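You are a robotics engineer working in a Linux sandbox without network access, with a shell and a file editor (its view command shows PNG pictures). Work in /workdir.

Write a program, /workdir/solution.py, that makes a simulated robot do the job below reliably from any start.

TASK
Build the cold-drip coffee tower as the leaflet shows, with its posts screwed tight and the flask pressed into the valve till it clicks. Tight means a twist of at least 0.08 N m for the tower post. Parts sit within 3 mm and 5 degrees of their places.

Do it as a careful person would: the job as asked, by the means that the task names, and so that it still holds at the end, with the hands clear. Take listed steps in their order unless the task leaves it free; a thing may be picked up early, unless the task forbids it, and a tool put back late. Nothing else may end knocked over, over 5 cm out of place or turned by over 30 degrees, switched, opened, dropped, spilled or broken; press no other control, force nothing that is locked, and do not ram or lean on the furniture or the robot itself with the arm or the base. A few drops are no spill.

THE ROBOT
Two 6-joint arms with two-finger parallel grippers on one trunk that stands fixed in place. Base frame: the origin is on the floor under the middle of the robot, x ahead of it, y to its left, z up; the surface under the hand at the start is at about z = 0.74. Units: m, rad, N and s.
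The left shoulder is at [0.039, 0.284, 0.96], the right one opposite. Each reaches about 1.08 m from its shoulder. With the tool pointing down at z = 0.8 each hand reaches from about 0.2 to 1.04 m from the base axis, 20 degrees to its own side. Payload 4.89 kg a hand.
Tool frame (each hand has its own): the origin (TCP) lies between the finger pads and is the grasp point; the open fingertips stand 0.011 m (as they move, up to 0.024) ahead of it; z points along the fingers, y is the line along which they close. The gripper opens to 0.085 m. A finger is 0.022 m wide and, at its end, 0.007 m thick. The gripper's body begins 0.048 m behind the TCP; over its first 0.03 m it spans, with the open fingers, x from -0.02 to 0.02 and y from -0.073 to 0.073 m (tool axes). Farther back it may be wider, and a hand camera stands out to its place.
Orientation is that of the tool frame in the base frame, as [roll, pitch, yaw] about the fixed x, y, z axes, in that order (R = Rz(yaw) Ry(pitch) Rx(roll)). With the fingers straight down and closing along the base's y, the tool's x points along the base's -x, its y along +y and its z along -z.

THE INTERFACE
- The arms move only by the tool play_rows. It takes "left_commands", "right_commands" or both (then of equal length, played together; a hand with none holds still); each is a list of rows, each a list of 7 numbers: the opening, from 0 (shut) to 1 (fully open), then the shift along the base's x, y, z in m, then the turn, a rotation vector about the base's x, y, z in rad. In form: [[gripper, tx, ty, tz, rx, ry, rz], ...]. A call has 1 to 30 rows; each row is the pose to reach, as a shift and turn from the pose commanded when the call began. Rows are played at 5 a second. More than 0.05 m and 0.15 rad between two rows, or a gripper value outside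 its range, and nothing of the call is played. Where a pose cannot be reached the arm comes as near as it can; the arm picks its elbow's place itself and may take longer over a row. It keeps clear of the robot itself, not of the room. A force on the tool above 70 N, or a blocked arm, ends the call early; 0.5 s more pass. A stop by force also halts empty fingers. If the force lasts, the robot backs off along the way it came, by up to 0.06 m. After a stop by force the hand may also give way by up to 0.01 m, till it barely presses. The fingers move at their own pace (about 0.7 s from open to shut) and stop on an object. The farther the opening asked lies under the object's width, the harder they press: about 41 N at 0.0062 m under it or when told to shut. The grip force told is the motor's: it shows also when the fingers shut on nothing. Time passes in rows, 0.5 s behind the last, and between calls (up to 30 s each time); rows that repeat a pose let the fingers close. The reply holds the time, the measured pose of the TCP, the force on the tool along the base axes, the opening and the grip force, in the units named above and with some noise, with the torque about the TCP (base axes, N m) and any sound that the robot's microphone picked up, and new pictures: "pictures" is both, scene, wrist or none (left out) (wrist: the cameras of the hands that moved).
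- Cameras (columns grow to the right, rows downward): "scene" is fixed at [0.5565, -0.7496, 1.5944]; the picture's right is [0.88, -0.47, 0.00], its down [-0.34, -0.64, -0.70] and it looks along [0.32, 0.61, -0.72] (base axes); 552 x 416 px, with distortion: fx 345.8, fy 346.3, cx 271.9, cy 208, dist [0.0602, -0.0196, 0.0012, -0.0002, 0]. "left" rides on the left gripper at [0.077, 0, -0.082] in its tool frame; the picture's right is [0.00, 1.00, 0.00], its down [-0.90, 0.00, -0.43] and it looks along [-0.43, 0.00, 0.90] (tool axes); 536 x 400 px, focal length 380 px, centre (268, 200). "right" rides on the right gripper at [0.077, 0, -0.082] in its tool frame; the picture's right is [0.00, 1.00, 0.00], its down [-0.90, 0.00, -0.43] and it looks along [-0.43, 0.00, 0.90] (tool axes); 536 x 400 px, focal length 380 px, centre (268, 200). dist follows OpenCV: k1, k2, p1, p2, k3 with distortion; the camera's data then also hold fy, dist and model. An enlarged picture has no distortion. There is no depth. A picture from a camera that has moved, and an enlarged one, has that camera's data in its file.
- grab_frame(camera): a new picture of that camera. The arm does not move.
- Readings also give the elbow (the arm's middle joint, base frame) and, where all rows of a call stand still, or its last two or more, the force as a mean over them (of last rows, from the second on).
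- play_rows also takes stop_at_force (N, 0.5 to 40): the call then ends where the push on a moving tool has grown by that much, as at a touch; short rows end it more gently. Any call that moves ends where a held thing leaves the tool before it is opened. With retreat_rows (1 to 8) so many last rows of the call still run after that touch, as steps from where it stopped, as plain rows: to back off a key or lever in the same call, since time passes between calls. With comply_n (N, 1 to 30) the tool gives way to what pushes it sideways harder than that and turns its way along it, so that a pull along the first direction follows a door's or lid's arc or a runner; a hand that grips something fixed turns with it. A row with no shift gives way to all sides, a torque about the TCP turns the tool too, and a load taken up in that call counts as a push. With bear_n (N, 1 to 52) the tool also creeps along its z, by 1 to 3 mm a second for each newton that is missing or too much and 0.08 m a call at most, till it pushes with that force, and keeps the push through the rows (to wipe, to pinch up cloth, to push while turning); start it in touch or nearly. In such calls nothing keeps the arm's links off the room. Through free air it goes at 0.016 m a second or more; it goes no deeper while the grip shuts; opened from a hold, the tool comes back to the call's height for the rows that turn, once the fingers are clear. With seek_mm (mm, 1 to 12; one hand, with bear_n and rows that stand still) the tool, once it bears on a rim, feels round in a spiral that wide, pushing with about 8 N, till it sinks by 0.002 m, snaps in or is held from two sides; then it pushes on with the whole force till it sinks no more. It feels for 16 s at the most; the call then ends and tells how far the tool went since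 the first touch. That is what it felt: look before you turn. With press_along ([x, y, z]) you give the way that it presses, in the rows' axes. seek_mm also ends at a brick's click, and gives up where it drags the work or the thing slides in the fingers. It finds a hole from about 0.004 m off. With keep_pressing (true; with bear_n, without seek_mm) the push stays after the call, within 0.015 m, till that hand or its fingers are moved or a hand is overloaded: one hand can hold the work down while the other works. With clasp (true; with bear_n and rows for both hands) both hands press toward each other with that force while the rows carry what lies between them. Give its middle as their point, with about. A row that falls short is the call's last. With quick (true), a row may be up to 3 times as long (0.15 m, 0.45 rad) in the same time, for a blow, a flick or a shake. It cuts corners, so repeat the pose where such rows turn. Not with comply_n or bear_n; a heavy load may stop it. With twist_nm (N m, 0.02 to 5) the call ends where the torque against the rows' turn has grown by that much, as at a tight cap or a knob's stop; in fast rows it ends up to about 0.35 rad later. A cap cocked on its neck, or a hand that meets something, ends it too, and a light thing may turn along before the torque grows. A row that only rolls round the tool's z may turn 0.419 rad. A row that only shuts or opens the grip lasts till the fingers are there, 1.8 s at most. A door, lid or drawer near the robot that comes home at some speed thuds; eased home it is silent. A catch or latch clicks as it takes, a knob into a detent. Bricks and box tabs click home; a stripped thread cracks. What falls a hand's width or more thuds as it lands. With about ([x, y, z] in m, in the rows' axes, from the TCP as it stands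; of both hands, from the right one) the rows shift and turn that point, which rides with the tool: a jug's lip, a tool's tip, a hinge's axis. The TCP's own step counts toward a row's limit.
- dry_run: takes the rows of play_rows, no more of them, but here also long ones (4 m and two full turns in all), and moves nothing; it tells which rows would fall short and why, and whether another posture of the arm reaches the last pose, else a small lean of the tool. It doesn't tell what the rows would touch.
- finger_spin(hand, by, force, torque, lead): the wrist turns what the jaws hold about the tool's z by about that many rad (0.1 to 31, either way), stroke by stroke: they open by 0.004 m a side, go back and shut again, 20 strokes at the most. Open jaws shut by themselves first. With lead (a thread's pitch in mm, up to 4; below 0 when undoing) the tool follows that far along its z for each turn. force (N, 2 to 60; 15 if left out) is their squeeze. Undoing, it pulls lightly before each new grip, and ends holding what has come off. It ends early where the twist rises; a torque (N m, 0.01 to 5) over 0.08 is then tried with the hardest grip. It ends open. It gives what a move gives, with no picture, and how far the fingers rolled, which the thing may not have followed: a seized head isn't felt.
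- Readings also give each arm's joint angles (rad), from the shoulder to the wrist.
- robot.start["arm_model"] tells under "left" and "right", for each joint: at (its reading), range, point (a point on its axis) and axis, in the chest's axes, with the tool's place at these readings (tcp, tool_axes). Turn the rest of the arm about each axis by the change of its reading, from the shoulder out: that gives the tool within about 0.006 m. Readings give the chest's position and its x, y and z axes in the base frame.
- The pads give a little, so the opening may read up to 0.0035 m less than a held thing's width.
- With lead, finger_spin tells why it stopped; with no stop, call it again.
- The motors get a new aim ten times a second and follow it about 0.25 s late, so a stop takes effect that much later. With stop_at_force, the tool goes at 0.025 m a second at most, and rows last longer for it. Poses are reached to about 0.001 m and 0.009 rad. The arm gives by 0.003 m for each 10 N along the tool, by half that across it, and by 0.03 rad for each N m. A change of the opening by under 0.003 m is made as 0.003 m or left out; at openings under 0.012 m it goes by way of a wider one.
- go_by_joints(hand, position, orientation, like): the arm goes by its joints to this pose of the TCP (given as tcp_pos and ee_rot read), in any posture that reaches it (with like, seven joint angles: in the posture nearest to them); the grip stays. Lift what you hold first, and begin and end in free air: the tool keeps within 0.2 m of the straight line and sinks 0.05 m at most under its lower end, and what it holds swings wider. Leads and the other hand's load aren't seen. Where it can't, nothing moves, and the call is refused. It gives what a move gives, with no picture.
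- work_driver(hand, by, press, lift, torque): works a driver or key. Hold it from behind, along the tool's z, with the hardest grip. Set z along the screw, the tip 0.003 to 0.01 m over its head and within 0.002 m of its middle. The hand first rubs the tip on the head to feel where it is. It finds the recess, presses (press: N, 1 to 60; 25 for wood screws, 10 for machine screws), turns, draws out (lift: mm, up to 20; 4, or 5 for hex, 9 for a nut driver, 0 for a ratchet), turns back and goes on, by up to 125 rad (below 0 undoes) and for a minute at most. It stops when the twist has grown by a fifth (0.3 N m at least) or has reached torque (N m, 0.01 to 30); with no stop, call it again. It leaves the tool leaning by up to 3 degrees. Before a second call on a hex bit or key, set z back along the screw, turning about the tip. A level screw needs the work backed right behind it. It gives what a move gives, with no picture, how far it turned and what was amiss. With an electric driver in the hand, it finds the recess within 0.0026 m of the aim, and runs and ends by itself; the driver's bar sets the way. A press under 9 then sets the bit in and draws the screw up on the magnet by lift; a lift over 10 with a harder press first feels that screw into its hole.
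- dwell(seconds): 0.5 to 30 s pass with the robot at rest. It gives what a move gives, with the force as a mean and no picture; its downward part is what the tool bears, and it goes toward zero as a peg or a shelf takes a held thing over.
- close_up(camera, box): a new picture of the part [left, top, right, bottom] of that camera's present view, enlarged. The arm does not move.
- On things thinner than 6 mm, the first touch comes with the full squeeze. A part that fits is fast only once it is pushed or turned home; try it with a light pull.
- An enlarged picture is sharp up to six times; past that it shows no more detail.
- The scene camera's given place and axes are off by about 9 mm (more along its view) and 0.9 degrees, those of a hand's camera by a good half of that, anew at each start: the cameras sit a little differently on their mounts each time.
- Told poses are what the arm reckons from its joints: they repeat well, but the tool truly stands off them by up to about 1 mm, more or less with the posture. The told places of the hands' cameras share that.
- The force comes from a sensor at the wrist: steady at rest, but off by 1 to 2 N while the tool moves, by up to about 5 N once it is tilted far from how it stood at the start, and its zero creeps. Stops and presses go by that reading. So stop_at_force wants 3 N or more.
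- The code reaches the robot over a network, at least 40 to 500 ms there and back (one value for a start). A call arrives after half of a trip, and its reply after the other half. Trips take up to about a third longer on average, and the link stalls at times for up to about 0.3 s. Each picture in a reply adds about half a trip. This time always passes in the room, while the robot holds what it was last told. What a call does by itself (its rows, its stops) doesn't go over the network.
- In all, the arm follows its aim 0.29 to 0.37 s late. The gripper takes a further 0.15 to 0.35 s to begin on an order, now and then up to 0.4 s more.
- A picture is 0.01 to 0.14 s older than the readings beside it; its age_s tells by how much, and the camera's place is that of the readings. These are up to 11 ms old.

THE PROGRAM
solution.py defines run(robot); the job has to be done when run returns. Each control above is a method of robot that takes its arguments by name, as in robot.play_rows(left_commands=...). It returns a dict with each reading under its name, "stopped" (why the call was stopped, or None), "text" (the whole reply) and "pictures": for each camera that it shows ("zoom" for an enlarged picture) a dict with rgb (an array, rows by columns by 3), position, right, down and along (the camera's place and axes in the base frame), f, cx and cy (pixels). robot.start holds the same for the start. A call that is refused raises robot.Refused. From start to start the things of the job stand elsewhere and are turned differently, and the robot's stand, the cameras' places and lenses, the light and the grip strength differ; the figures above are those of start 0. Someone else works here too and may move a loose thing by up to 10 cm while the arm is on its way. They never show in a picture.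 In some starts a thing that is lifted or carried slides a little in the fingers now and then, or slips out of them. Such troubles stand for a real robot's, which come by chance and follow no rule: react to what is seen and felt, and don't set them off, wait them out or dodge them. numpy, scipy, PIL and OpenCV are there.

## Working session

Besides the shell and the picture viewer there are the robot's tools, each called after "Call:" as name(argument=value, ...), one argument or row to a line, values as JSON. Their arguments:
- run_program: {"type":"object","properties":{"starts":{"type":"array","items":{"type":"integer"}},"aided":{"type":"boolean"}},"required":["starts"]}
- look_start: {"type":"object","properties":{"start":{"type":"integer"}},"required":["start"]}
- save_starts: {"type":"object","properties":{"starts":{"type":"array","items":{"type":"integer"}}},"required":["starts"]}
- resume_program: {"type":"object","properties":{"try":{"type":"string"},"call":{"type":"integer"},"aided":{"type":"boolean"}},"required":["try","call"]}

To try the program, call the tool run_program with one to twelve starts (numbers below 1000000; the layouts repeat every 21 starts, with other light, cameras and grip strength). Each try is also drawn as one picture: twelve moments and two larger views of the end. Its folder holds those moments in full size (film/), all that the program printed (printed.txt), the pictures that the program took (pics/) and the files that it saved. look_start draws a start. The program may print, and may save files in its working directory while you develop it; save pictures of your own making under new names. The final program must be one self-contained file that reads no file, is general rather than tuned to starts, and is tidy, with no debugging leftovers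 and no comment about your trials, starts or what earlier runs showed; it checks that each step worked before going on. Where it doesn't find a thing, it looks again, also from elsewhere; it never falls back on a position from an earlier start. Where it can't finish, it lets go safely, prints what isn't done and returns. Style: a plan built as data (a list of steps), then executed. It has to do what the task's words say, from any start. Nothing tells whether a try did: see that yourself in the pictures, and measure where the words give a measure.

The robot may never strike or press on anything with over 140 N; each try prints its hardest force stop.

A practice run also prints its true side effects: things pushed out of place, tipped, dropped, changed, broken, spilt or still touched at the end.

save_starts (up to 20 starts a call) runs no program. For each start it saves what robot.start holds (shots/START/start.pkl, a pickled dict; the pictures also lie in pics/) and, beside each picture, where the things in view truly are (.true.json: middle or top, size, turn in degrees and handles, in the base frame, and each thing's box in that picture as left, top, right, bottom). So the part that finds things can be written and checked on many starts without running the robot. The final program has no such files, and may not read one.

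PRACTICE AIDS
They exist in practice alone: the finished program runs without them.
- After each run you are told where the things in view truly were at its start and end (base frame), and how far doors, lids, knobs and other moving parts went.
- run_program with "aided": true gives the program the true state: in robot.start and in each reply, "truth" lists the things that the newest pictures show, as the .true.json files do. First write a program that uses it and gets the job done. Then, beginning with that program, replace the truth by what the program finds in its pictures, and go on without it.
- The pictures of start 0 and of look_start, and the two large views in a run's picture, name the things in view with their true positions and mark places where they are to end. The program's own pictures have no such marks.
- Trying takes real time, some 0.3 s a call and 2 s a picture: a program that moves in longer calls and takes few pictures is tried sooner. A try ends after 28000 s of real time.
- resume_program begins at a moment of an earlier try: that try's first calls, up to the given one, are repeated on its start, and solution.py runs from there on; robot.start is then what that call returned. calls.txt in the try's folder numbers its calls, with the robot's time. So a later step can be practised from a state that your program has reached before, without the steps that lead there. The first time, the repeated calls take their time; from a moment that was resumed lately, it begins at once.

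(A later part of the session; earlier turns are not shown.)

```bash
cd /workdir; cat src/c_parts.py src/e_arm.py
```

```text
# ---------------------------------------------------------------- the parts (measures in mm, z up from the lowest point)

HOLE_CIRCLE = 74
THIRDS = np.arange(3) * 2 * np.pi / 3


@dataclass
class Solid:
    """A convex piece of a part. The drums are the cylinders that stand for it as an obstacle."""
    colour: str
    points: np.ndarray
    drums: list


def ring(radius, z, at=(0, 0), count=48):
    angles = np.arange(count) * 2 * np.pi / count
    radius *= 1 + np.pi ** 2 / 3 / count ** 2
    return np.c_[at[0] + radius * np.cos(angles), at[1] + radius * np.sin(angles), np.full(count, z)] * MM


def turned(colour, *profile):
    """A solid of revolution from pairs of radius and height."""
    radii, heights = np.array(profile, float).T * MM
    levels = np.linspace(heights[0], heights[-1], 2 + int(np.ptp(radii) / 0.006))
    drums = [[0, 0, (low + high) / 2, *UP, np.interp(np.linspace(low, high), heights, radii).max(), (high - low) / 2]
             for low, high in zip(levels, levels[1:])]
    return Solid(colour, np.vstack([ring(*pair) for pair in profile]), drums)


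def rod(radius, low, high):
    return [(radius, z) for z in np.linspace(low, high, 8)]


def bulb(radius):
    return [(radius * np.sin(angle), 64.3 - radius * np.cos(angle)) for angle in np.linspace(0.28, 2.2, 12)]


def vessel(outer, inner, top):
    """Glass, which shows its colour only within its inner wall, and a neck in a sleeve."""
    return [turned(None, *outer), replace(turned('glass', *inner), drums=[]),
            turned('tan', (24.5, top - 18.8), (24.5, top - 4)), turned(None, (24, top - 4), (24, top))]


def hole(radius, z, at=(0, 0)):
    return Solid('hole', ring(radius, z, at, 24), [])


def box(length, width, height):
    corners = [(x, y, z) for x in (-length / 2, length / 2) for y in (-width / 2, width / 2) for z in (0, height)]
    drums = [[x * MM, y * MM, height / 2 * MM, *UP, 0.023, height / 2 * MM]
             for x in np.linspace(18 - length / 2, length / 2 - 18, round(length / 35)) for y in (-17, 17)]
    return Solid('pine', np.array(corners) * MM, drums)


def easel(half_length=215, height=300, lean=0.45):
    """A sheet that leans back along x from its lower edge."""
    face = [(lean * z - 4, y, z) for y in np.linspace(-half_length, half_length, 12) for z in np.linspace(0, height, 8)]
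    drums = [[(50 + lean * z) * MM, 0, z * MM, 0, 1, 0, 0.045, (half_length + 10) * MM] for z in range(10, height, 45)]
    return Solid('white', np.array(face + [(170, y, 0) for y in (-half_length, half_length)]) * MM, drums)


def holder(hub_radius, half_width=13.8, height=15):
    points = np.vstack([ring(half_width, z, (x, 0), 32) for x in (20, 47, HOLE_CIRCLE) for z in (0, height)])
    return [turned('wood', (hub_radius, 0), (hub_radius, height))] + [
        Solid('wood', points @ yawed(angle).T,
              [[*(level(angle) * out + UP * height / 2) * MM, *UP, 0.0145, height / 2 * MM] for out in (40, 57, 74)])
        for angle in THIRDS]


def spread_out(points, spacing):
    """As few of the points as leave no gap wider than the spacing."""
    chosen, gaps = [], np.ones(len(points))
    while gaps.max() > spacing:
        chosen.append(points[gaps.argmax()])
        gaps = np.minimum(gaps, norm(points - chosen[-1], axis=1))
    return np.array(chosen)


@dataclass
class Zone:
    """Where the jaws can take a part: its width there, the fingertips' lowest height and the way out from its axis."""
    width: float
    floor: float
    out: float = 0


class Kind:
    """A kind of part. It is round, or looks the same from a number of sides."""

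    def __init__(self, name, solids, *zones, sides=0, leans=()):
        self.name, self.solids, self.zones, self.sides, self.leans = name, solids, zones, sides, leans
        self.points = np.vstack([solid.points for solid in solids])
        self.drums = np.array([drum for solid in solids for drum in solid.drums])
        self.height, self.radius = self.points[:, 2].max(), norm(self.points[:, :2], axis=1).max()
        self.skin = spread_out(self.points, min(0.02, self.height / 2 + self.radius / 8))
        self.middle = np.array([0, 0, self.height / 2])
        self.probes = {solid.colour: self.inner_points(solid.colour) for solid in solids if solid.colour not in (None, 'step')}

    def inner_points(self, colour):
        inner = []
        for points in [solid.points for solid in self.solids if solid.colour == colour]:
            shrunk = (points - points.mean(0)) * np.clip(1 - 0.01 / (np.ptp(points, axis=0) + 1e-6), 0.2, 1)
            inner += [points.mean(0) + shrunk, points.mean(0) + shrunk / 2]
        extent = np.sort(np.ptp(np.vstack(inner), axis=0))
        return spread_out(np.vstack(inner), min(extent[2] / 6, extent[1] + 0.001))

    def resting(self, tilt):
        """Its pose on the table, leaning by that much."""
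        return Pose((TABLE - (self.points @ pitched(tilt)[2]).min()) * UP, pitched(tilt))

    @cached_property
    def stances(self):
        """The poses in which it may come to rest."""
        if self.sides or self.leans:
            return [self.resting(tilt) for tilt in self.leans or [0]]
        profile = np.c_[norm(self.points[:, :2], axis=1), self.points[:, 2]]
        hull = cv2.convexHull(np.vstack([profile, profile * [-1, 1]]).round(4).astype(np.float32))[:, 0]
        sides = np.roll(hull, -1, 0) - hull
        return [self.resting(np.arctan2(abs(up), out)) for out, up in sides if up >= 0 and np.hypot(out, up) > 0.014]


BASE = Kind('base', [turned('wood', (96, 0), (96, 22.5), (95.5, 23.5), (94.5, 24))]
            + [hole(4.5, 24, HOLE_CIRCLE * level(angle)) for angle in THIRDS], sides=3)
POST = Kind('post', [turned(None, (4, 0), (4, 7.5)), turned('black', *rod(9, 7.5, 134.5)),
                     turned('black', *rod(6.5, 134.5, 269), (5.5, 270)), turned('black', (4, 270), (4, 295.5), (2.7, 297)),
                     Solid('step', ring(9, 134.5), []), Solid('step', ring(6.5, 269), [])],
            Zone(13, 240), Zone(18, 105), Zone(18, 70), Zone(13, 150), leans=[np.pi / 2])
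CARAFE = Kind('carafe', vessel([(37, 0), (37, 38), (24, 80.5)], [(34, 4), (34, 38), (21, 80.5)], 100), Zone(49, 82))
FUNNEL = Kind('funnel', [turned('white', (20.3, 0), (20.3, 7)), turned('white', (27, 7), (27, 21), (26, 22))], Zone(54, 4))
LARGE_HOLDER = Kind('large holder', holder(36.7), Zone(27.6, 2, 48), sides=3)
SMALL_HOLDER = Kind('small holder', holder(28.6), Zone(27.6, 2, 42), sides=3)
CUP = Kind('cup', [turned(None, (20, 0), (20, 18)), turned('grounds', (24.8, 21), (24.8, 74)),
                   turned('glass', (28, 18), (28, 98))], Zone(56, 74))
SPREADER = Kind('spreader', [turned('steel', (24, 0), (24, 3)), turned('steel', (6, 3), (6, 43), (5, 44))], Zone(12, 26))
FINIAL = Kind('finial', [turned('brass', (9, 0), (9, 18.5), (8.5, 20.7), (7.2, 22.3), (4.5, 23.2))], Zone(18, 4))
VALVE = Kind('valve', [turned('brass', (11.5, 0), (11.5, 24)), turned('brass', (19, 24), (19, 51.2), (18.2, 52))],
             Zone(38, 28))
FLASK = Kind('flask', [turned('red', (10.7, 0), (11.8, 1.5), (11.8, 21)),
                       *vessel(bulb(42.5) + [(24, 104.5)], bulb(39.1) + [(21, 104)], 125)],
             Zone(49, 105), leans=np.radians([65, 83, 101]).tolist())
LID = Kind('lid', [turned('wood', (20.3, 0), (20.3, 8)), turned('wood', (26, 8), (26, 17.3), (25.1, 19.2), (23, 20))],
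           Zone(52, 3))
RACK = Kind('rack', [box(170, 70, 40)], sides=2)
RACK_PLACES = np.array([(x, 0, 6) for x in (-55, 0, 55)]) * MM
FULL_RACK = Kind('rack of posts', RACK.solids + [Solid(solid.colour, solid.points + place, [])
                                                 for place in RACK_PLACES for solid in POST.solids], sides=2)
BLOCK = Kind('block', [box(70, 70, 24), hole(12.5, 24)], sides=4)
LEAFLET = Kind('leaflet', [easel()])


@dataclass(eq=False)
class Thing:
    """Its state is one of loose, held, lost, built and fixed."""
    kind: Kind
    pose: Pose
    state: str = 'loose'

    @property
    def middle(self):
        return self.pose.place(self.kind.middle)

    def drums(self):
        drums = self.kind.drums
        return np.c_[self.pose.place(drums[:, :3]), drums[:, 3:6] @ self.pose.R.T, drums[:, 6:]]

    def settled(self, stances):
        """Its pose in the stance that it is nearest to, and how far its skin would move to get there."""
        options, skin = [], self.kind.skin
        for stance in stances:
            R = swing(self.pose.axis, yawed(bearing(-self.pose.axis)) @ stance.axis) @ self.pose.R
            pose = Pose(np.r_[self.middle[:2], stance.place(self.kind.middle)[2]] - R @ self.kind.middle, R)
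            options.append((pose, norm(pose.place(skin) - self.pose.place(skin), axis=1).max()))
        return min(options, key=lambda option: option[1])
# ---------------------------------------------------------------- one arm

GIVE = 0.0003


class Slipped(Trouble):
    """The held part has left the fingers."""


class Arm:
    def __init__(self, robot, side):
        self.robot, self.side = robot, side
        self.mount, self.table_tint, self.sounds = CAMERA, None, ''
        self.load = self.grip = self.hold = self.hold_seen = self.origin = self.way_out = None
        self.read(robot.start)
        self.opening = min(self.width, FULL_OPENING)

    def read(self, reply):
        def reading(name):
            return np.array(reply['%s_%s' % (self.side, name)], float)
        self.reply, self.sounds = reply, self.sounds + (reply.get('heard') or '')
        self.pose = Pose(reading('tcp_pos'), Rotation.from_euler('xyz', reading('ee_rot')).as_matrix())
        self.aim, self.force, self.width = self.pose, reading('ft_force'), float(reading('gripper_width'))
        if self.load:
            self.load.pose = self.pose @ self.hold

    def call(self, control, **arguments):
        try:
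            self.read(getattr(self.robot, control)(**arguments))
        except self.robot.Refused as refusal:
            raise Trouble('%s was refused: %s' % (control, refusal))
        trace(self, control, arguments)  # DEV
        stop = self.reply['stopped']
        if self.load and ('left the tool' in (stop or '') or self.width < self.opening + 0.002):
            raise Slipped('the %s slipped out of the fingers' % self.load.kind.name)
        return stop

    def rows(self, steps, **options):
        """Plays rows of shift and turn from the pose last aimed at, and tells why they were stopped, if they were."""
        rows, aim = np.c_[np.full(len(steps), self.opening / FULL_OPENING), steps], self.aim
        stop = self.call('play_rows', **{self.side + '_commands': rows.tolist()}, **options)
        if any('out of reach' in key for key in self.reply):
            raise Trouble('the %s arm fell short' % self.side)
        if not stop and 'bear_n' not in options:
            aim = Pose(aim.p + rows[-1, 1:4], turn(rows[-1, 4:]) @ aim.R)
            self.aim = aim if norm(aim.p - self.pose.p) < 0.002 + GIVE * norm(self.force) else self.pose
            note('off', (self.pose.p - aim.p) / MM, turn_of(self.pose.R @ aim.R.T) / MM)  # DEV
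        return stop

    def play(self, poses, **options):
        """Takes the tool through the poses, one a row."""
        while len(poses.p):
            steps = np.c_[poses.p - self.aim.p, turn_of(poses.R @ self.aim.R.T)][:30]
            count = np.r_[norm(steps[:, 3:], axis=1) < 2.3, False].argmin()
            stop = self.rows(steps[:count], **options)
            if stop:
                return stop
            poses = poses[count:]
        return None

    def follow(self, path, strides):
        """Runs along a dense path by at most the given stride a row, easing in and out."""
        turns = norm(turn_of(path.R[1:] @ np.swapaxes(path.R[:-1], 1, 2)), axis=1)
        due = np.r_[0, np.cumsum(np.maximum(norm(np.diff(path.p, axis=0), axis=1) / strides, turns / 0.115) + 1e-6)]
        times = np.r_[0, np.linspace(0, due[-1], int(due[-1]) + 2), due[-1]]
        times = np.minimum((times[1:-1] + times[2:]) / 2, due[-1])
        places = np.stack([np.interp(times, due, along) for along in path.p.T], 1)
        stop = self.play(Pose(places, Slerp(due, Rotation.from_matrix(path.R))(times).as_matrix()))
        if stop:
            raise Trouble('the %s arm was stopped: %s' % (self.side, stop))

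    def shift(self, goal, stride=0.015):
        self.follow(straight(self.aim, goal), stride)

    def holding_at(self, pose):
        """The tool's pose that puts the load in this pose, or in one that is only turned about the load's axis."""
        return alike(self.load, pose) @ self.hold.inverse()

    def nudge(self, by):
        """A small shift, after which the force is read at rest."""
        self.rows([[*by, 0, 0, 0]] * 3)
        self.force = np.array(self.reply.get(self.side + '_mean force', self.force))

    def feel(self, goal, force=5.0, stride=0.005):
        """Goes straight towards the goal till the tool meets that force, and tells whether it did."""
        return bool(self.play(straight(self.aim, goal, stride)[1:], stop_at_force=force))

    def set_opening(self, opening):
        self.opening = float(np.clip(opening, 0, FULL_OPENING))
        self.rows(np.zeros((2, 6)))

    def look(self):
        self.rows(np.zeros((1, 6)), pictures='wrist')
        remember(self)  # DEV
        return View(self, self.reply['pictures'][self.side])


def alike(thing, pose):
    """The pose, turned about its axis as near to the thing's own as the part's shape allows."""
    spin = Pose(pose.p, pose.R.T @ swing(thing.pose.axis, pose.axis) @ thing.pose.R).yaw
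    return pose.spun(spin - wrapped(spin, 2 * np.pi / thing.kind.sides) if thing.kind.sides else spin)
```

```bash
cd /workdir; cat src/d_vision.py
```

```text
# ---------------------------------------------------------------- pictures

# Lowest and highest log brightness, red less green and blue less green, each beside the table's own.
COLOURS = {
    'table': [(-0.55, 0.3), (-0.022, 0.022), (-0.045, 0.045)],
    'pine': [(-0.8, -0.12), (0.035, 0.1), (-0.12, 0.01)],
    'wood': [(-1.45, -0.45), (0.1, 0.3), (-0.12, 0.14)],
    'hole': [(-3.0, -0.95), (0.0, 0.45), (-0.2, 0.2)],
    'black': [(-3.0, -0.65), (-0.12, 0.06), (-0.05, 0.3)],
    'step': [(-3.0, -0.9), (-0.08, 0.08), (-0.05, 0.25)],
    'grounds': [(-1.4, -0.65), (-0.02, 0.16), (-0.03, 0.12)],
    'glass': [(-0.65, -0.06), (-0.14, -0.04), (-0.08, 0.05)],
    'tan': [(-1.0, -0.15), (0.1, 0.33), (-0.35, -0.06)],
    'red': [(-1.1, -0.2), (0.36, 1.0), (-0.2, 0.1)],
    'brass': [(-1.6, 0.2), (0.05, 0.45), (-1.6, -0.35)],
    'white': [(-0.4, 0.7), (-0.09, -0.02), (0.08, 0.18)],
    'steel': [(-0.6, 0.7), (-0.1, -0.01), (0.08, 0.24)],
}
COLOUR_BLUR = np.float32([0.15, 0.02, 0.03])
CONTRAST = np.array([[1 / 3, 1 / 3, 1 / 3], [2, -2, 0], [0, -1.5, 1.5]]).T


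def likeness(tones, colour):
    low, high = np.float32(COLOURS[colour]).T
    return np.exp(-((np.maximum(0, np.maximum(low - tones, tones - high)) / COLOUR_BLUR) ** 2).sum(-1))


def tones_of(rgb):
    red, green, blue = np.moveaxis(np.log(rgb + 8), -1, 0)
    return np.stack([(red + green + blue) / 3, red - green, blue - green], -1)


class View:
    """A picture of a hand camera, with its colours told beside the table's."""

    def __init__(self, arm, picture):
        self.arm, self.tool, self.width = arm, arm.pose, arm.width
        self.focal, self.centre = picture['f'], np.array([picture['cx'], picture['cy']]) - 0.5
        self.size = np.array(picture['rgb'].shape[1::-1])
        self.rgb = cv2.GaussianBlur(picture['rgb'].astype(np.float32), (0, 0), 0.7)
        tones, self.shades = tones_of(self.rgb), {}
        if arm.table_tint is None:
            arm.table_tint = np.median(tones[90:280, 130:-130, 1:], axis=(0, 1))
        bare = (np.abs(tones[..., 1:] - arm.table_tint) < [0.035, 0.06]).all(-1) & (tones[..., 0] > 4.2)
        self.table = np.median(tones[bare][::7], 0) if bare.sum() > 15000 else np.float32([4.9, *arm.table_tint])

    @property
    def camera(self):
        return self.tool @ self.arm.mount

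    @cached_property
    def unblocked(self):
        pixels = np.indices(self.size // 4).T.reshape(-1, 2) * 4 + 1.5
        free = self.shows(self.camera.p + self.rays(pixels)).reshape(self.size[::-1] // 4)
        return cv2.resize(free.astype(np.float32), tuple(self.size)) > 0.9

    def shade(self, colour):
        """How much each pixel is like the colour."""
        if colour not in self.shades:
            match = likeness(tones_of(self.rgb) - self.table, colour) * self.unblocked
            self.shades[colour] = cv2.convertScaleAbs(match, alpha=255)
        return self.shades[colour] / np.float32(255)

    def project(self, points):
        local = self.camera.inverse().place(points)
        return self.focal * local[:, :2] / np.maximum(local[:, 2:], 1e-3) + self.centre

    def sample(self, image, points):
        columns, rows = self.project(points.reshape(-1, 3)).round().clip(0, self.size - 1).astype(int).T
        return image[rows, columns].reshape(points.shape[:-1] + image.shape[2:]).astype(np.float32)

    def rays(self, pixels):
        return np.c_[(pixels - self.centre) / self.focal, np.ones(len(pixels))] @ self.camera.R.T

    def at_height(self, pixels, z):
        rays, eye = self.rays(pixels), self.camera.p
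        return eye + rays * (z - eye[2]) / np.minimum(rays[:, 2:], -1e-3)

    def shows(self, points):
        """Which points lie inside the picture and not behind the fingers."""
        pixels = self.project(points)
        inside = (pixels > 4).all(1) & (pixels < self.size - 5).all(1)
        eye = self.arm.mount.p
        rays = self.tool.inverse().place(points) - eye
        across = np.abs(rays[:, 0]).clip(1e-6)
        leave = np.minimum((fingertip(self.width) + 0.003 - eye[2]) / rays[:, 2].clip(1e-6), (eye[0] + 0.013) / across)
        first, last = eye + rays * ((eye[0] - 0.013) / across)[:, None], eye + rays * np.minimum(leave, 1)[:, None]
        blocked = (last[:, 0] < 0.013) & (np.abs(last[:, 1]) > self.width / 2 - 0.0015)
        return inside & ~(blocked & (np.abs(first[:, 1]) < self.width / 2 + 0.014 + 0.7 * np.abs(first[:, 2] - 0.02)))

    def lacks(self, thing):
        """Whether the table shows bare where the thing should be."""
        bare = [self.sample(self.shade('table'), points) * (1 - self.sample(self.shade(colour), points))
                for colour, probes in thing.kind.probes.items() for points in [thing.pose.place(probes)]]
        return np.concatenate(bare).mean() > 0.65

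    def hulls(self, things):
        """The outline of each solid in view, by its corners as points of the part and as pixels."""
        found, eye = [], self.camera.inverse()
        for thing in things:
            for solid in thing.kind.solids:
                local = (eye @ thing.pose).place(solid.points)
                ahead = local[:, 2] > 0.025
                pixels = self.focal * local[ahead, :2] / local[ahead, 2:] + self.centre
                if len(pixels) > 2 and (pixels.max(0) > 0).all() and (pixels.min(0) < self.size).all():
                    corners = cv2.convexHull(pixels.astype(np.float32), returnPoints=False)[:, 0]
                    found.append((thing, solid, solid.points[ahead][corners], pixels[corners]))
        return found

    def cover(self, hulls, grow):
        mask = np.zeros(self.size[::-1], np.uint8)
        for *_, pixels in hulls:
            cv2.fillConvexPoly(mask, (pixels * 8).round().astype(np.int32), 1, shift=3)
        return cv2.dilate(mask, np.ones((2 * grow + 1,) * 2)) > 0

    def outline(self, thing, hulls):
        """Points of the part on its visible outline, with their normals and colours."""
        hulls = [hull for hull in hulls if hull[1].colour]
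        for _, solid, corners, pixels in [hull for hull in hulls if hull[0] is thing]:
            sides = np.roll(pixels, -1, 0) - pixels
            ends = np.r_[0, np.cumsum(norm(sides, axis=1))]
            along = np.linspace(1e-6, ends[-1], int(np.clip(ends[-1] / 4, 20, 200)), endpoint=False)
            side = np.searchsorted(ends, along) - 1
            share = ((along - ends[side]) / (ends[side + 1] - ends[side]))[:, None]
            points = corners[side] * (1 - share) + np.roll(corners, -1, 0)[side] * share
            placed = thing.pose.place(points)
            spots, clear = self.project(placed), self.shows(placed)
            for other, piece, _, border in hulls:
                if piece.colour in ('hole', 'step', 'glass') or other is thing and (piece is solid or piece.colour == 'tan'):
                    continue
                over = overlapped(spots, border)
                if piece.colour != solid.colour and over.any():
                    over &= placed[:, 2] < other.pose.place(piece.points)[:, 2].max() - 0.001
                clear &= ~over
            if clear.any():
                normals = sides[side, ::-1] * [1, -1] / norm(sides[side], axis=1)[:, None]
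                yield points[clear], normals[clear], solid.colour

    def edges(self, spots, normals, colour, reach):
        """Where the colour ends along each normal, how clear that edge is, and how well its colour fits."""
        offsets = np.arange(-reach - 3, reach + 3.1, 0.5)
        across = np.array([-1, 0, 1])[:, None, None, None] * (normals[:, None, ::-1] * [1, -1])
        grid = (spots[:, None] + offsets[:, None] * normals[:, None] + across).astype(np.float32)
        rgb = np.mean([cv2.remap(self.rgb, line, None, cv2.INTER_LINEAR, borderMode=cv2.BORDER_REPLICATE) for line in grid], 0)
        change = gaussian_filter1d(rgb, 1.0, axis=1, order=1) / (rgb.mean((1, 2), keepdims=True) + 8)
        slope = norm(change @ CONTRAST, axis=2)
        match = likeness(tones_of(rgb) - self.table, colour)
        ending = np.maximum(match[:, 1:-11], match[:, 3:-9]) * (1 - 0.6 * match[:, 10:-2])
        peak = (slope[:, 6:-6] >= slope[:, 5:-7]) & (slope[:, 6:-6] >= slope[:, 7:-5])
        merit = peak * np.sqrt(slope[:, 6:-6]) * (0.15 + ending) / (1 + 0.5 * (offsets[6:-6] / reach) ** 2)
        best, rows = merit.argmax(1), np.arange(len(spots))
        before, here, after = (slope[rows, best + k] for k in (5, 6, 7))
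        found = offsets[best + 6] + 0.25 * np.clip((before - after) / (before + after - 2 * here - 1e-9), -2, 2)
        return spots + found[:, None] * normals, peak[rows, best] * np.minimum(here / 0.02, 1), 0.15 + 0.85 * ending[rows, best]


def overlapped(spots, border, margin=2.0):
    """Which pixels lie in or close to a convex polygon."""
    if (spots.min(0) > border.max(0) + margin).any() or (spots.max(0) < border.min(0) - margin).any():
        return np.zeros(len(spots), bool)
    normals = (np.roll(border, -1, 0) - border)[:, ::-1] * [1, -1]
    normals /= norm(normals, axis=1)[:, None] + 1e-9
    return (spots @ normals.T - (border * normals).sum(1)).max(1) < margin


# ---------------------------------------------------------------- fitting parts to their outlines

FIRM = 1e-6
ANY_WAY = [0.02, 0.02, 0.005, 0.15, 0.15, 0.15]
MOUNT_SPREAD = [0.004] * 3 + [0.007] * 3


@dataclass
class Body:
    """Things that move as one, by about the spread: a shift and a turn in the frame `about`."""
    things: list
    spread: list
    about: Pose
    marks: int = 0
    support: float = 0
    snugness: float = 0

    @property
    def found(self):
        """Enough of its outline was in view, and lay on edges of the right colour."""
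        return self.marks >= 12 and self.support > 0.3

    @property
    def merit(self):
        """How well the outline fits, also where glass or a mirroring side has taken on another colour."""
        return (self.support + self.snugness) / 2 * (self.marks >= 12)


def loose_body(thing):
    """A part that can slide and turn on the table."""
    round_and_upright = not thing.kind.sides and abs(thing.pose.axis[2]) > 0.9999
    return Body([thing], [0.02, 0.02, FIRM, FIRM, FIRM, FIRM if round_and_upright else 0.25], Pose(thing.middle))


def fit(bodies, views, others=(), reaches=(8, 4, 2), arms=()):
    """Moves the bodies, and the cameras of these arms on their mounts, till outlines and edges agree."""
    everything = {*others, *(thing for body in bodies for thing in body.things)}
    prior = np.ravel([body.spread for body in bodies] + [MOUNT_SPREAD] * len(arms)) ** -2.0
    moved = np.zeros(len(prior))
    for reach in reaches:
        marks = []
        for view in views:
            hulls = view.hulls(everything)
            marks += [(index, view, thing, points, normals,
                       *view.edges(view.project(thing.pose.place(points)), normals, colour, reach))
                      for index, body in enumerate(bodies) for thing in body.things
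                      for points, normals, colour in view.outline(thing, hulls)]
        for scale in (reach, reach / 2, reach / 3, reach / 4):
            curve, pull, hits = np.diag(prior), prior * moved, [[] for _ in bodies]
            for index, view, thing, points, normals, edges, clarity, hue in marks:
                misses, slopes = misfit(view, thing.pose.place(points), normals, edges, bodies[index].about)
                blocks = [index] + [len(bodies) + k for k, arm in enumerate(arms) if arm is view.arm]
                unknowns = (6 * np.array(blocks)[:, None] + np.arange(6)).ravel()
                slopes, weights = slopes[:, :len(unknowns)], clarity * hue / (1 + (misses / scale) ** 2)
                curve[np.ix_(unknowns, unknowns)] += slopes.T @ (slopes * weights[:, None])
                pull[unknowns] += slopes.T @ (weights * misses)
                hits[index].extend(np.c_[(np.abs(misses) < 1.5) & (clarity * hue > 0.35), (np.abs(misses) < 1) * clarity])
            step = -np.linalg.solve(curve, pull)
            moved += step
            changes = [Pose(change[:3], turn(change[3:])) for change in step.reshape(-1, 6)]
            for body, change, hit in zip(bodies, changes, hits):
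                body.marks, (body.support, body.snugness) = len(hit), np.mean(hit or [(0, 0)], 0)
                for thing in body.things:
                    thing.pose = body.about @ change @ body.about.inverse() @ thing.pose
            for arm, change in zip(arms, changes[len(bodies):]):
                arm.mount = arm.mount @ change
    return bodies[0]


def misfit(view, placed, normals, edges, about):
    """The pixels by which the points miss their edges, and how that changes as they or the camera move."""
    camera = view.camera
    local = camera.inverse().place(placed)
    flat = local[:, :2] / local[:, 2:]
    slope = np.c_[normals, -(normals * flat).sum(1)] * view.focal / local[:, 2:]
    pull = slope @ camera.R.T @ about.R
    misses = ((view.focal * flat + view.centre - edges) * normals).sum(1)
    return misses, np.c_[pull, np.cross(about.inverse().place(placed), pull), -slope, -np.cross(local, slope)]


# ---------------------------------------------------------------- searching for parts

WAYS = np.array([level(angle) for angle in np.arange(12) * np.pi / 6])


class Search:
    """Weighs where the colours that the known things leave unexplained speak for a kind of part."""

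    def __init__(self, kind, views, known, fallen=False):
        self.kind, self.views, self.known, self.fallen = kind, views, known, fallen
        self.colours, self.probes = list(kind.probes), list(kind.probes.values())
        self.maps = [self.weigh_pixels(view) for view in views]
        self.random = np.random.default_rng(len(known) + len(views))

    def weigh_pixels(self, view):
        """Layers: the evidence for each colour, whether it counts, whether it's free, whether it's in view."""
        hulls = view.hulls(self.known)
        covered, explained = view.cover(hulls, 3), np.zeros(view.size[::-1], bool)
        for colour in {solid.colour for _, solid, *_ in hulls} - {None, 'step'}:
            explained |= view.cover([hull for hull in hulls if hull[1].colour == colour], 3) & (view.shade(colour) > 0.1)
        any_own = np.max([view.shade(colour) for colour in self.colours], 0)
        counts = view.unblocked & (~covered | ~explained & (any_own > 0.5))
        evidence = [counts * (np.maximum(view.shade(colour), 0.6 * any_own) - view.shade('table') * (1 - any_own))
                    for colour in self.colours]
        free = np.maximum(np.maximum(view.shade('table'), view.shade('pine')), covered & view.unblocked)
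        return np.dstack(evidence + [counts, free, view.unblocked]).astype(np.float16)

    def summed(self, points):
        return sum(view.sample(layers, points) for view, layers in zip(self.views, self.maps)).mean(1)

    def evidence(self, poses):
        """From -1 for bare table to 1 for the part's own colours, and how many views' worth speak of it."""
        sums = [self.summed(poses.place(probes))[:, [layer, -3]] for layer, probes in enumerate(self.probes)]
        total, count = np.average(sums, 0, [len(probes) for probes in self.probes]).T
        return total / (count + 1e-6), count

    def score(self, poses):
        """The evidence, made less by few views and by a place that isn't surrounded by the table."""
        skin = poses.place(self.kind.skin)
        middle = skin.mean(1, keepdims=True)
        around = middle + WAYS * (((skin - middle) @ WAYS.T).max(1)[..., None] + 0.02)
        free, whole = self.summed(around * [1, 1, 0] + TABLE * UP)[:, -2:].T
        value, count = self.evidence(poses)
        return value * count / (count + 0.5) * np.minimum(1, 0.1 + 1.5 * free / (whole + 0.1))

    def guesses(self, stances):
        """Poses that put some point of the part on some pixel of its colour, small patches included."""
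        count, random = max(500, 6000 * self.fallen // len(self.views) // len(self.probes)), self.random
        for view, layers in zip(self.views, self.maps):
            for layer, probes in enumerate(self.probes):
                likely = cv2.erode((layers[..., layer] > 0.7).astype(np.uint8), np.ones((2, 2)))
                _, labels, stats, _ = cv2.connectedComponentsWithStats(likely)
                rows, columns = np.nonzero(likely & (stats[labels, 4] > 12))
                if len(rows):
                    chances = stats[labels[rows, columns], 4] ** -0.7
                    pixels = random.choice(np.c_[columns, rows], count, p=chances / chances.sum())
                    spins = Pose(np.zeros(3)).spun(random.uniform(0, 2 * np.pi, count))
                    poses = spins @ stacked(stances)[random.integers(len(stances), size=count)]
                    points = (poses @ Pose(random.choice(probes, count))).p
                    yield poses.shifted(view.at_height(pixels, points[:, 2:]) - points)

    def polish(self, thing):
        """Tries ever smaller moves on the table, or in all ways for a fallen part, and keeps the best."""
        size = max(self.kind.radius, self.kind.height / 2)
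        for scale in (0.012, 0.008, 0.006, 0.004, 0.003, 0.002):
            shifts, turns, slides = self.random.normal(0, scale, (3, 150, 3)) * (np.arange(150) > 0)[:, None]
            shifts = shifts * [1, 1, self.fallen / 2] + slides[:, :1] * thing.pose.axis * [1, 1, 0] * size / 0.04
            turns = turns * [self.fallen / 2, self.fallen / 2, 1.5] / size
            poses = Pose(thing.middle + shifts, turn(turns)) @ thing.pose.shifted(-thing.middle)
            thing.pose = poses[self.score(poses).argmax()]

    def refit(self, thing, stances):
        """Fits the outline, in one of the stances if that does about as well as a free pose."""
        if self.kind.sides:
            fit([loose_body(thing)], self.views, self.known, (12, 6))
            poses = thing.pose.spun(np.linspace(-np.pi, np.pi, 120) / self.kind.sides)
            thing.pose = poses[gaussian_filter1d(self.evidence(poses)[0], 2, mode='wrap').argmax()]
        if not self.fallen and thing.pose.tilt < 0.01:
            return fit([loose_body(thing)], self.views, self.known)
        free = fit([Body([thing], ANY_WAY, Pose(thing.middle))], self.views, self.known, (12, 8, 4, 2))
        pose, gap = thing.settled(stances)
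        rest = Thing(self.kind, pose)
        body = fit([loose_body(rest)], self.views, self.known, (6, 4, 2))
        if body.support < free.support * (0.75 if gap < 0.006 else 1):
            return replace(free, support=0.85 * free.support)
        thing.pose = rest.pose
        return body

    def candidates(self, stances, is_possible):
        """Rough poses, the likeliest first. A fallen part is also tried end for end."""
        batches = list(self.guesses(stances)) or [stacked(stances)]
        scores = np.concatenate([self.score(batch) for batch in batches])
        poses = Pose(np.vstack([batch.p for batch in batches]), np.vstack([batch.R for batch in batches]))
        poses = poses[np.argsort(-scores)[:600]]
        middles, scores = (poses @ Pose(self.kind.middle)).p, self.score(poses) * is_possible(self.kind, poses)
        while scores.max() > 0.1:
            first = scores.argmax()
            thing = Thing(self.kind, poses[first])
            self.polish(thing)
            yield scores[first], thing.pose
            if self.fallen and not self.kind.sides:
                yield scores[first], thing.pose @ Pose(self.kind.height * UP, FINGERS_DOWN)
            scores[(norm(middles - middles[first], axis=1) < 0.02) & (poses.axis @ poses.axis[first] > 0.9)] = 0

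    def best(self, stances, is_possible, others=(), least=0.3):
        """The part that fits best, in one of the stances or else near one of the other poses. None if none fits."""
        best, merit = None, 0
        for rough, pose in islice(self.candidates(stances * 3 + list(others), is_possible), 12 if self.fallen else 5):
            if rough < 0.8 * merit:
                break
            thing = Thing(self.kind, pose)
            body = self.refit(thing, stances)
            score = self.score(stacked([thing.pose]))[0] * is_possible(self.kind, stacked([thing.pose]))[0]
            STATE.get('tell') and print('   cand', round(rough, 2), thing.middle, np.degrees(thing.pose.tilt).round(), 'score %.2f support %.2f' % (score, body.support), body.marks)  # DEV
            if body.marks >= 12 and body.support > least and score > 0.25 and score * body.support > merit:
                best, merit = thing, score * body.support
        return best
```

```bash
cd /workdir; cat src/f_bench.py src/g_grips.py
```

```text
# ---------------------------------------------------------------- what is on the table

STOCK = [BASE, FULL_RACK, LARGE_HOLDER, SMALL_HOLDER, FLASK, CARAFE, CUP, LID, FUNNEL, SPREADER, VALVE,
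         FINIAL, FINIAL, FINIAL, BLOCK]
LANDMARKS = (BASE, LARGE_HOLDER, SMALL_HOLDER, LID, FUNNEL, SPREADER, FINIAL)
GRID = np.stack(np.meshgrid(np.arange(0.4, 1.3, 0.005), np.arange(-0.95, 1.0, 0.005), [TABLE]), -1)[:, :, 0]


def stances(kind, fallen=False):
    """How a part is put out, and how else it may come to rest. The flask and the posts stand in their stands."""
    upright = kind.resting(0).shifted({FLASK: 0.0055, POST: 0.006}.get(kind, 0) * UP)
    return [upright] + [stance for stance in kind.stances if stance.tilt > 0.01 and (fallen or kind is FLASK)]


def largest_patch(cells):
    """The convex outline of the largest patch of grid cells."""
    cells = cv2.morphologyEx(cells.astype(np.uint8), cv2.MORPH_OPEN, np.ones((3, 3)))
    _, labels, stats, _ = cv2.connectedComponentsWithStats(cells)
    if len(stats) < 2:
        return np.zeros((0, 2))
    hull = cv2.convexHull(GRID[labels == 1 + stats[1:, 4].argmax()][:, :2].astype(np.float32))
    return cv2.approxPolyDP(hull, 0.006, True)[:, 0].astype(float)


def outward(polygon):
    sides = np.roll(polygon, -1, 0) - polygon
    return sides[:, ::-1] * [1, -1] / norm(sides, axis=1)[:, None]


@dataclass
class Bench:
    things: list = field(default_factory=list)
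    edge: np.ndarray = None

    def all(self, kind):
        return [thing for thing in self.things if thing.kind is kind]

    def present(self, *without):
        return [thing for thing in self.things if thing.state != 'lost' and thing not in without]

    def drums(self, *without):
        return np.vstack([np.zeros((0, 8))] + [thing.drums() for thing in self.present(*without) if thing.state != 'held'])

    def margin(self, points):
        """How far inside the table's edge the points are."""
        return ((self.edge * outward(self.edge)).sum(1) - points[..., :2] @ outward(self.edge).T).min(-1)

    def is_possible(self, kind, poses):
        """Which poses lie over the table, clear of the leaflet, and rest on the table or on something else."""
        middles, skin = (poses @ Pose(kind.middle)).p, poses.place(kind.skin)
        resting = np.minimum(depth_outside(skin, self.drums()), skin[..., 2] - TABLE).min(1) < 0.012
        clear = [depth_outside(middles, leaflet.drums()) > 0.015 for leaflet in self.all(LEAFLET)]
        return np.all([resting, self.margin(middles) > 0] + clear, 0)

    def map_table(self, views):
        """Finds the table's edge, and the leaflet by its lower edge."""
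        table, white = (np.array([view.sample(view.shade(colour), GRID) for view in views]) > 0.7
                        for colour in ('table', 'white'))
        self.edge = largest_patch(table.any(0))
        if len(self.edge) < 3:
            raise Trouble('the table is not in view')
        paper = (white.sum(0) > 2 * (table & ~white).sum(0)) & (self.margin(GRID) > -0.1)
        paper = largest_patch(cv2.morphologyEx(paper.astype(np.uint8), cv2.MORPH_CLOSE, np.ones((4, 4))))
        if len(paper) > 2:
            side = np.argmax(norm(np.roll(paper, -1, 0) - paper, axis=1) * (outward(paper)[:, 0] < -0.85))
            frame = Pose(np.r_[paper[side], TABLE], yawed(bearing(-outward(paper)[side])))
            back, along = frame.R[:2, :2].T @ (paper - paper[side]).T
            middle = (along[back < 0.04].min() + along[back < 0.04].max()) / 2
            self.things = [thing for thing in self.things if thing.kind is not LEAFLET]
            self.things.append(Thing(LEAFLET, frame @ Pose(np.array([0, middle, 0])), 'fixed'))

    def missing(self):
        kinds = list(STOCK)
        for thing in self.things:
            if thing.kind not in (POST, LEAFLET):
                kinds.remove(FULL_RACK if thing.kind is RACK else thing.kind)
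        return kinds

    def take_stock(self, views):
        """Adds the parts that these views show for the first time. The base tells roughly how the cameras sit."""
        for kind in self.missing():
            search = Search(kind, views, self.present())
            thing = search.best(stances(kind), self.is_possible, least=0.1 if kind is BASE else 0.3)
            if thing and kind is FULL_RACK:
                self.things += [Thing(POST, thing.pose @ Pose(place)) for place in RACK_PLACES]
                self.things.append(Thing(RACK, thing.pose, 'fixed'))
            elif thing:
                self.things.append(Thing(kind, thing.pose, 'fixed' if kind is BLOCK else 'loose'))
            if kind is BASE:
                if not thing:
                    return
                self.calibrate(views, (16, 8, 4))
                search.refit(self.things[-1], stances(BASE))

    def calibrate(self, views, reaches=(8, 4, 2)):
        """Finds how the cameras sit on their mounts, from parts that they saw in several poses of the wrist."""
        bodies = [loose_body(thing) for thing in self.present() if thing.kind in LANDMARKS]
        fit(bodies, views, self.present(), reaches, list(dict.fromkeys(view.arm for view in views)))

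    def refit(self, views):
        for thing in self.present(*self.all(LEAFLET)):
            Search(thing.kind, views, self.present(thing)).refit(thing, stances(thing.kind))

    def search(self, thing, views):
        """Looks for a part anywhere in these views, also leaning or on top of others, and tells whether it's there."""
        kind, known = thing.kind, self.present(thing)
        fallen = kind is not BASE
        tops = {round(other.pose.place(other.kind.points)[:, 2].max() - TABLE, 2)
                for other in known if other.kind.sides or other.state == 'built' and other.kind is not POST}
        others = [kind.resting(tilt) for tilt in np.linspace(0, np.pi, 19)]
        others += [stance.shifted(top * UP) for stance in kind.stances for top in tops]
        found = Search(kind, views, known, fallen).best(stances(kind, fallen), self.is_possible, others * fallen)
        if found:
            thing.pose, thing.state = found.pose, 'loose'
        return bool(found)

    def review(self, thing, views):
        """Notes which of a fallen part's neighbours no longer fit their places."""
        for other in self.present(thing):
            ends = thing.pose.p, thing.pose.place(2 * thing.kind.middle)
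            if other.state == 'loose' and self.gaps(ends[0], ends[1][None], other)[0] < 0.1:
                body = fit([loose_body(other)], views, self.present(), (8, 4, 2))
                if body.marks > 40 and body.merit < 0.35:
                    other.state = 'lost'

    def risk(self, low):
        """For a route with a load: a fall does more harm from higher up, and near the table's edge."""
        return lambda places: 1 + 20 * (places[:, 2] - low) + 20 * np.maximum(0.15 - self.margin(places), 0)

    def ceiling(self, point):
        """How high a hand has to rise from this point to be out from between the posts."""
        posts = [post for post in self.all(POST) if post.state == 'built']
        among = posts and norm((point - self.all(BASE)[0].pose.p)[:2]) < BASE.radius + 0.01
        return TABLE + 0.35 if among else TABLE

    def gaps(self, starts, ends, thing):
        """How near the thing comes, seen from above, to each of some straight lines."""
        skin = thing.pose.place(thing.kind.skin)[:, None, :2]
        lines = (ends - starts)[..., :2]
        share = np.clip(((skin - starts[..., :2]) * lines).sum(-1) / ((lines ** 2).sum(-1) + 1e-9), 0, 1)
        return norm(skin - starts[..., :2] - share[..., None] * lines, axis=-1).min(0) - 0.003
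# ---------------------------------------------------------------- choosing grips and places

TILTS = np.radians([0, 12, 25, 35, 45, 55, 65, 75, 90])
FROM_BELOW = np.radians([105, 115, 125, 135])
TIPPING = np.radians(60)
TAKING_PLAY, LEAVING_PLAY = 0.016, 0.009
STANDOFF, LONGEST_LEVER = 0.08, 0.08


@dataclass(eq=False)
class Grip:
    """The tool's pose in the part's frame, and the part's width between the pads."""
    tool: Pose
    width: float
    cost: float


def grip_in(kind, zone, tilt, flip):
    """The pads' corners stay above the zone's floor, and off the table when the part lies or is upside down."""
    along, across = abs(np.cos(tilt)), abs(np.sin(tilt))
    bite = 10 if tilt < 0.9 else np.clip((zone.width / 2 - 2.5 - 11 * along) / across, 3, 10)
    corner = bite * along + 11 * across
    height = kind.height / MM - 2.5 - corner if tilt in FROM_BELOW else zone.floor + corner
    R = pitched(tilt) @ FINGERS_DOWN @ yawed(flip)
    tool = Pose(np.array([zone.out, 0, height]) * MM + (bite * MM - fingertip(zone.width * MM)) * R[:, 2], R)
    return Grip(tool, zone.width * MM, kind.zones.index(zone) / 2 + abs(tilt) * (0.6 if flip else 1.2) + (10 - bite) / 5)


@cache
def grips(kind):
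    """Grips that lean about the line of the jaws, with the camera under or over the hand, the best first."""
    tilts = np.r_[TILTS, -TILTS[1:4] if kind.sides else [] if kind is POST else FROM_BELOW]
    return sorted((grip_in(kind, zone, tilt, flip) for zone in kind.zones for tilt in tilts
                   for flip in ((0, np.pi) if tilt or kind.sides else (0,))), key=lambda grip: grip.cost)


def awkwardness(space, lines):
    """For each tool pose of some stacks that are passed in turn: more for little room or reach, infinite for none."""
    slack = np.min([joint_slack(posture(space.side, tools)[0]) for tools in lines], 0)
    cost = np.where(slack > 0.06, 6 * np.maximum(0.35 - slack, 0) + 0.05 / (0.5 + slack.clip(0)), np.inf)
    for tools in lines:
        left = np.flatnonzero(cost < np.inf)
        gaps = space.clearance(tools[left])
        cost[left] += np.where(gaps > 0.001, 3 * np.maximum(1 - gaps / 0.018, 0) ** 2 / len(lines), np.inf)
    return cost


class Stop:
    """A pose at which a part is to be taken or left, among the things that stand on the bench by then."""

    def __init__(self, bench, thing, pose, taking, sink=0.0):
        self.kind, self.pose, self.taking, self.sink = thing.kind, pose, taking, sink
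        self.others, self.own = bench.drums(thing), Thing(thing.kind, pose).drums()
        self.ceiling, self.known = bench.ceiling(pose.place(thing.kind.middle)), {}

    def rise(self, grip):
        """How far off the hand begins to come in, and ends going out."""
        return max(STANDOFF, self.sink + 0.045, self.ceiling - (self.pose @ grip.tool).p[2])

    def lift(self, grip):
        """How far above this pose the part is carried: no higher than clears what it stands on or in."""
        if not self.sink and self.ceiling == TABLE:
            for lift in (0.032, 0.055):
                if depth_outside(self.pose.shifted(lift * UP).place(self.kind.points), self.others).min() > 0.015:
                    return lift
        return self.rise(grip)

    def best(self, side, grip):
        """The cost of this grip here, and the pose of the part, turned about its axis to suit it."""
        if (side, grip) not in self.known:
            poses = self.pose.spun(np.linspace(0, 2 * np.pi, self.kind.sides or 120, endpoint=False))
            tools, rise = poses @ grip.tool, self.rise(grip)
            play = TAKING_PLAY if self.taking else LEAVING_PLAY
            spheres = hand_spheres(grip.width + play, play)
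            steps = np.linspace(0, rise, 2 + int(rise / 0.03))
            cost = awkwardness(Space(side, self.others, spheres), [tools.shifted(step * UP) for step in steps])
            cost[norm((tools.p - self.pose.place(self.kind.middle))[:, :2], axis=1) > LONGEST_LEVER] = np.inf
            cost += 6 * np.abs(tools.R[:, 2, 1])
            left = np.flatnonzero(cost < np.inf)
            away = -tools.axis[left] if self.taking else UP
            cost[left] += awkwardness(Space(side, np.vstack([self.others, self.own]), spheres),
                                      [tools[left].shifted(step * away) for step in steps])
            self.known[side, grip] = cost.min() / 2, poses[cost.argmin()]
        return self.known[side, grip]


@dataclass
class Move:
    side: str
    grip: Grip
    start: Stop
    end: Stop
    cost: float


def plan_move(start, end):
    """The best arm and grip for taking a part from one stop to the other, or None."""
    best, least = None, np.inf
    for grip in grips(start.kind):
        for side in SIDES:
            cost = grip.cost
            for stop in (end, start):
                cost += stop.best(side, grip)[0] if cost < least else 0
            if cost < least:
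                best, least = Move(side, grip, start, end, cost), cost
    return best


def leaving_tilt(thing):
    """How a part is left on the table. One that is upside down is left leaning, from where it drops onto its foot."""
    return thing.kind.leans[0] if thing.kind.leans else TIPPING if thing.pose.tilt > 2.4 else 0


def free_spots(bench, thing, site, tilt):
    """Poses on the table for a part, clear of the other things and of the base's way to its site, near ones first."""
    base, rest = bench.all(BASE)[0], thing.kind.resting(tilt)
    rest = rest.shifted(-rest.place(thing.kind.middle) * [1, 1, 0])
    radius = norm(rest.place(thing.kind.points)[:, :2], axis=1).max()
    headings = np.radians([0, 45, -45, 180, 90, -90, 135, -135] if tilt > 0.1 else [0])
    spots = GRID[::3, ::3].reshape(-1, 3)
    spots = spots[bench.margin(spots) > radius + 0.025]
    room = np.min([bench.gaps(spots, spots, other) for other in bench.present(thing)]
                  + [norm(spots - point, axis=1) - BASE.radius - 0.02 for point in np.linspace(base.pose.p, site, 9)], 0)
    room -= radius
    far = np.min([norm((spots - shoulder(side))[:, :2], axis=1) for side in SIDES], 0)
    cost = norm(spots - thing.middle, axis=1) + 8 * np.maximum(0.055 - room, 0) + 3 * np.maximum(far - 0.8, 0)
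    cost += 2 * np.maximum(0.1 - bench.margin(spots), 0)
    cost[room < 0.015] = np.inf
    for _ in range(6 if tilt > 0.1 else 20):
        if cost.min() == np.inf:
            return
        spot = spots[cost.argmin()]
        cost[norm(spots - spot, axis=1) < 0.06] = np.inf
        ahead = bearing(spot - min(map(shoulder, SIDES), key=lambda joint: norm(spot - joint)))
        yield from (Pose(spot * [1, 1, 0], yawed(ahead + heading)) @ rest for heading in headings)


def choose_site(bench):
    """Where the base is to stand: in easy reach of both arms, with few things in its way."""
    base = bench.all(BASE)[0]
    sites = GRID.reshape(-1, 3)
    sites = np.vstack([base.pose.p, sites[(np.abs(sites[:, :2] - [0.7, 0]) < [0.16, 0.22]).all(1)]])
    left, right = (norm((sites - shoulder(side))[:, :2], axis=1) for side in ('left', 'right'))
    cost = norm(sites - base.pose.p, axis=1) + 60 * (np.maximum(left - 0.79, 0) + np.maximum(right - 0.765, 0))
    for angle in base.pose.yaw + THIRDS:
        posts = sites + HOLE_CIRCLE * MM * level(angle)
        cost += 100 * np.maximum(np.min([norm((posts - shoulder(side))[:, :2], axis=1) for side in SIDES], 0) - 0.82, 0)
    cost += 300 * np.maximum(BASE.radius + 0.01 - bench.margin(sites), 0)
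    for thing in bench.present(base):
        lack = crowding(bench, thing, sites)
        cost += 600 * lack if thing.state == 'fixed' else (lack > 0) * (2.5 if thing.kind is FLASK else 0.5)
    return sites[cost.argmin()]


def crowding(bench, thing, sites):
    """By how much a thing is too near to the base's way to each site, or to the tower that is to stand there."""
    start = bench.all(BASE)[0].pose.p
    on_the_way = min(0.012, bench.gaps(start, start[None], thing)[0] - BASE.radius - 0.003)
    return np.maximum(0, BASE.radius + np.maximum(on_the_way - bench.gaps(start, sites, thing),
                                                  0.025 - bench.gaps(sites, sites, thing)))
```

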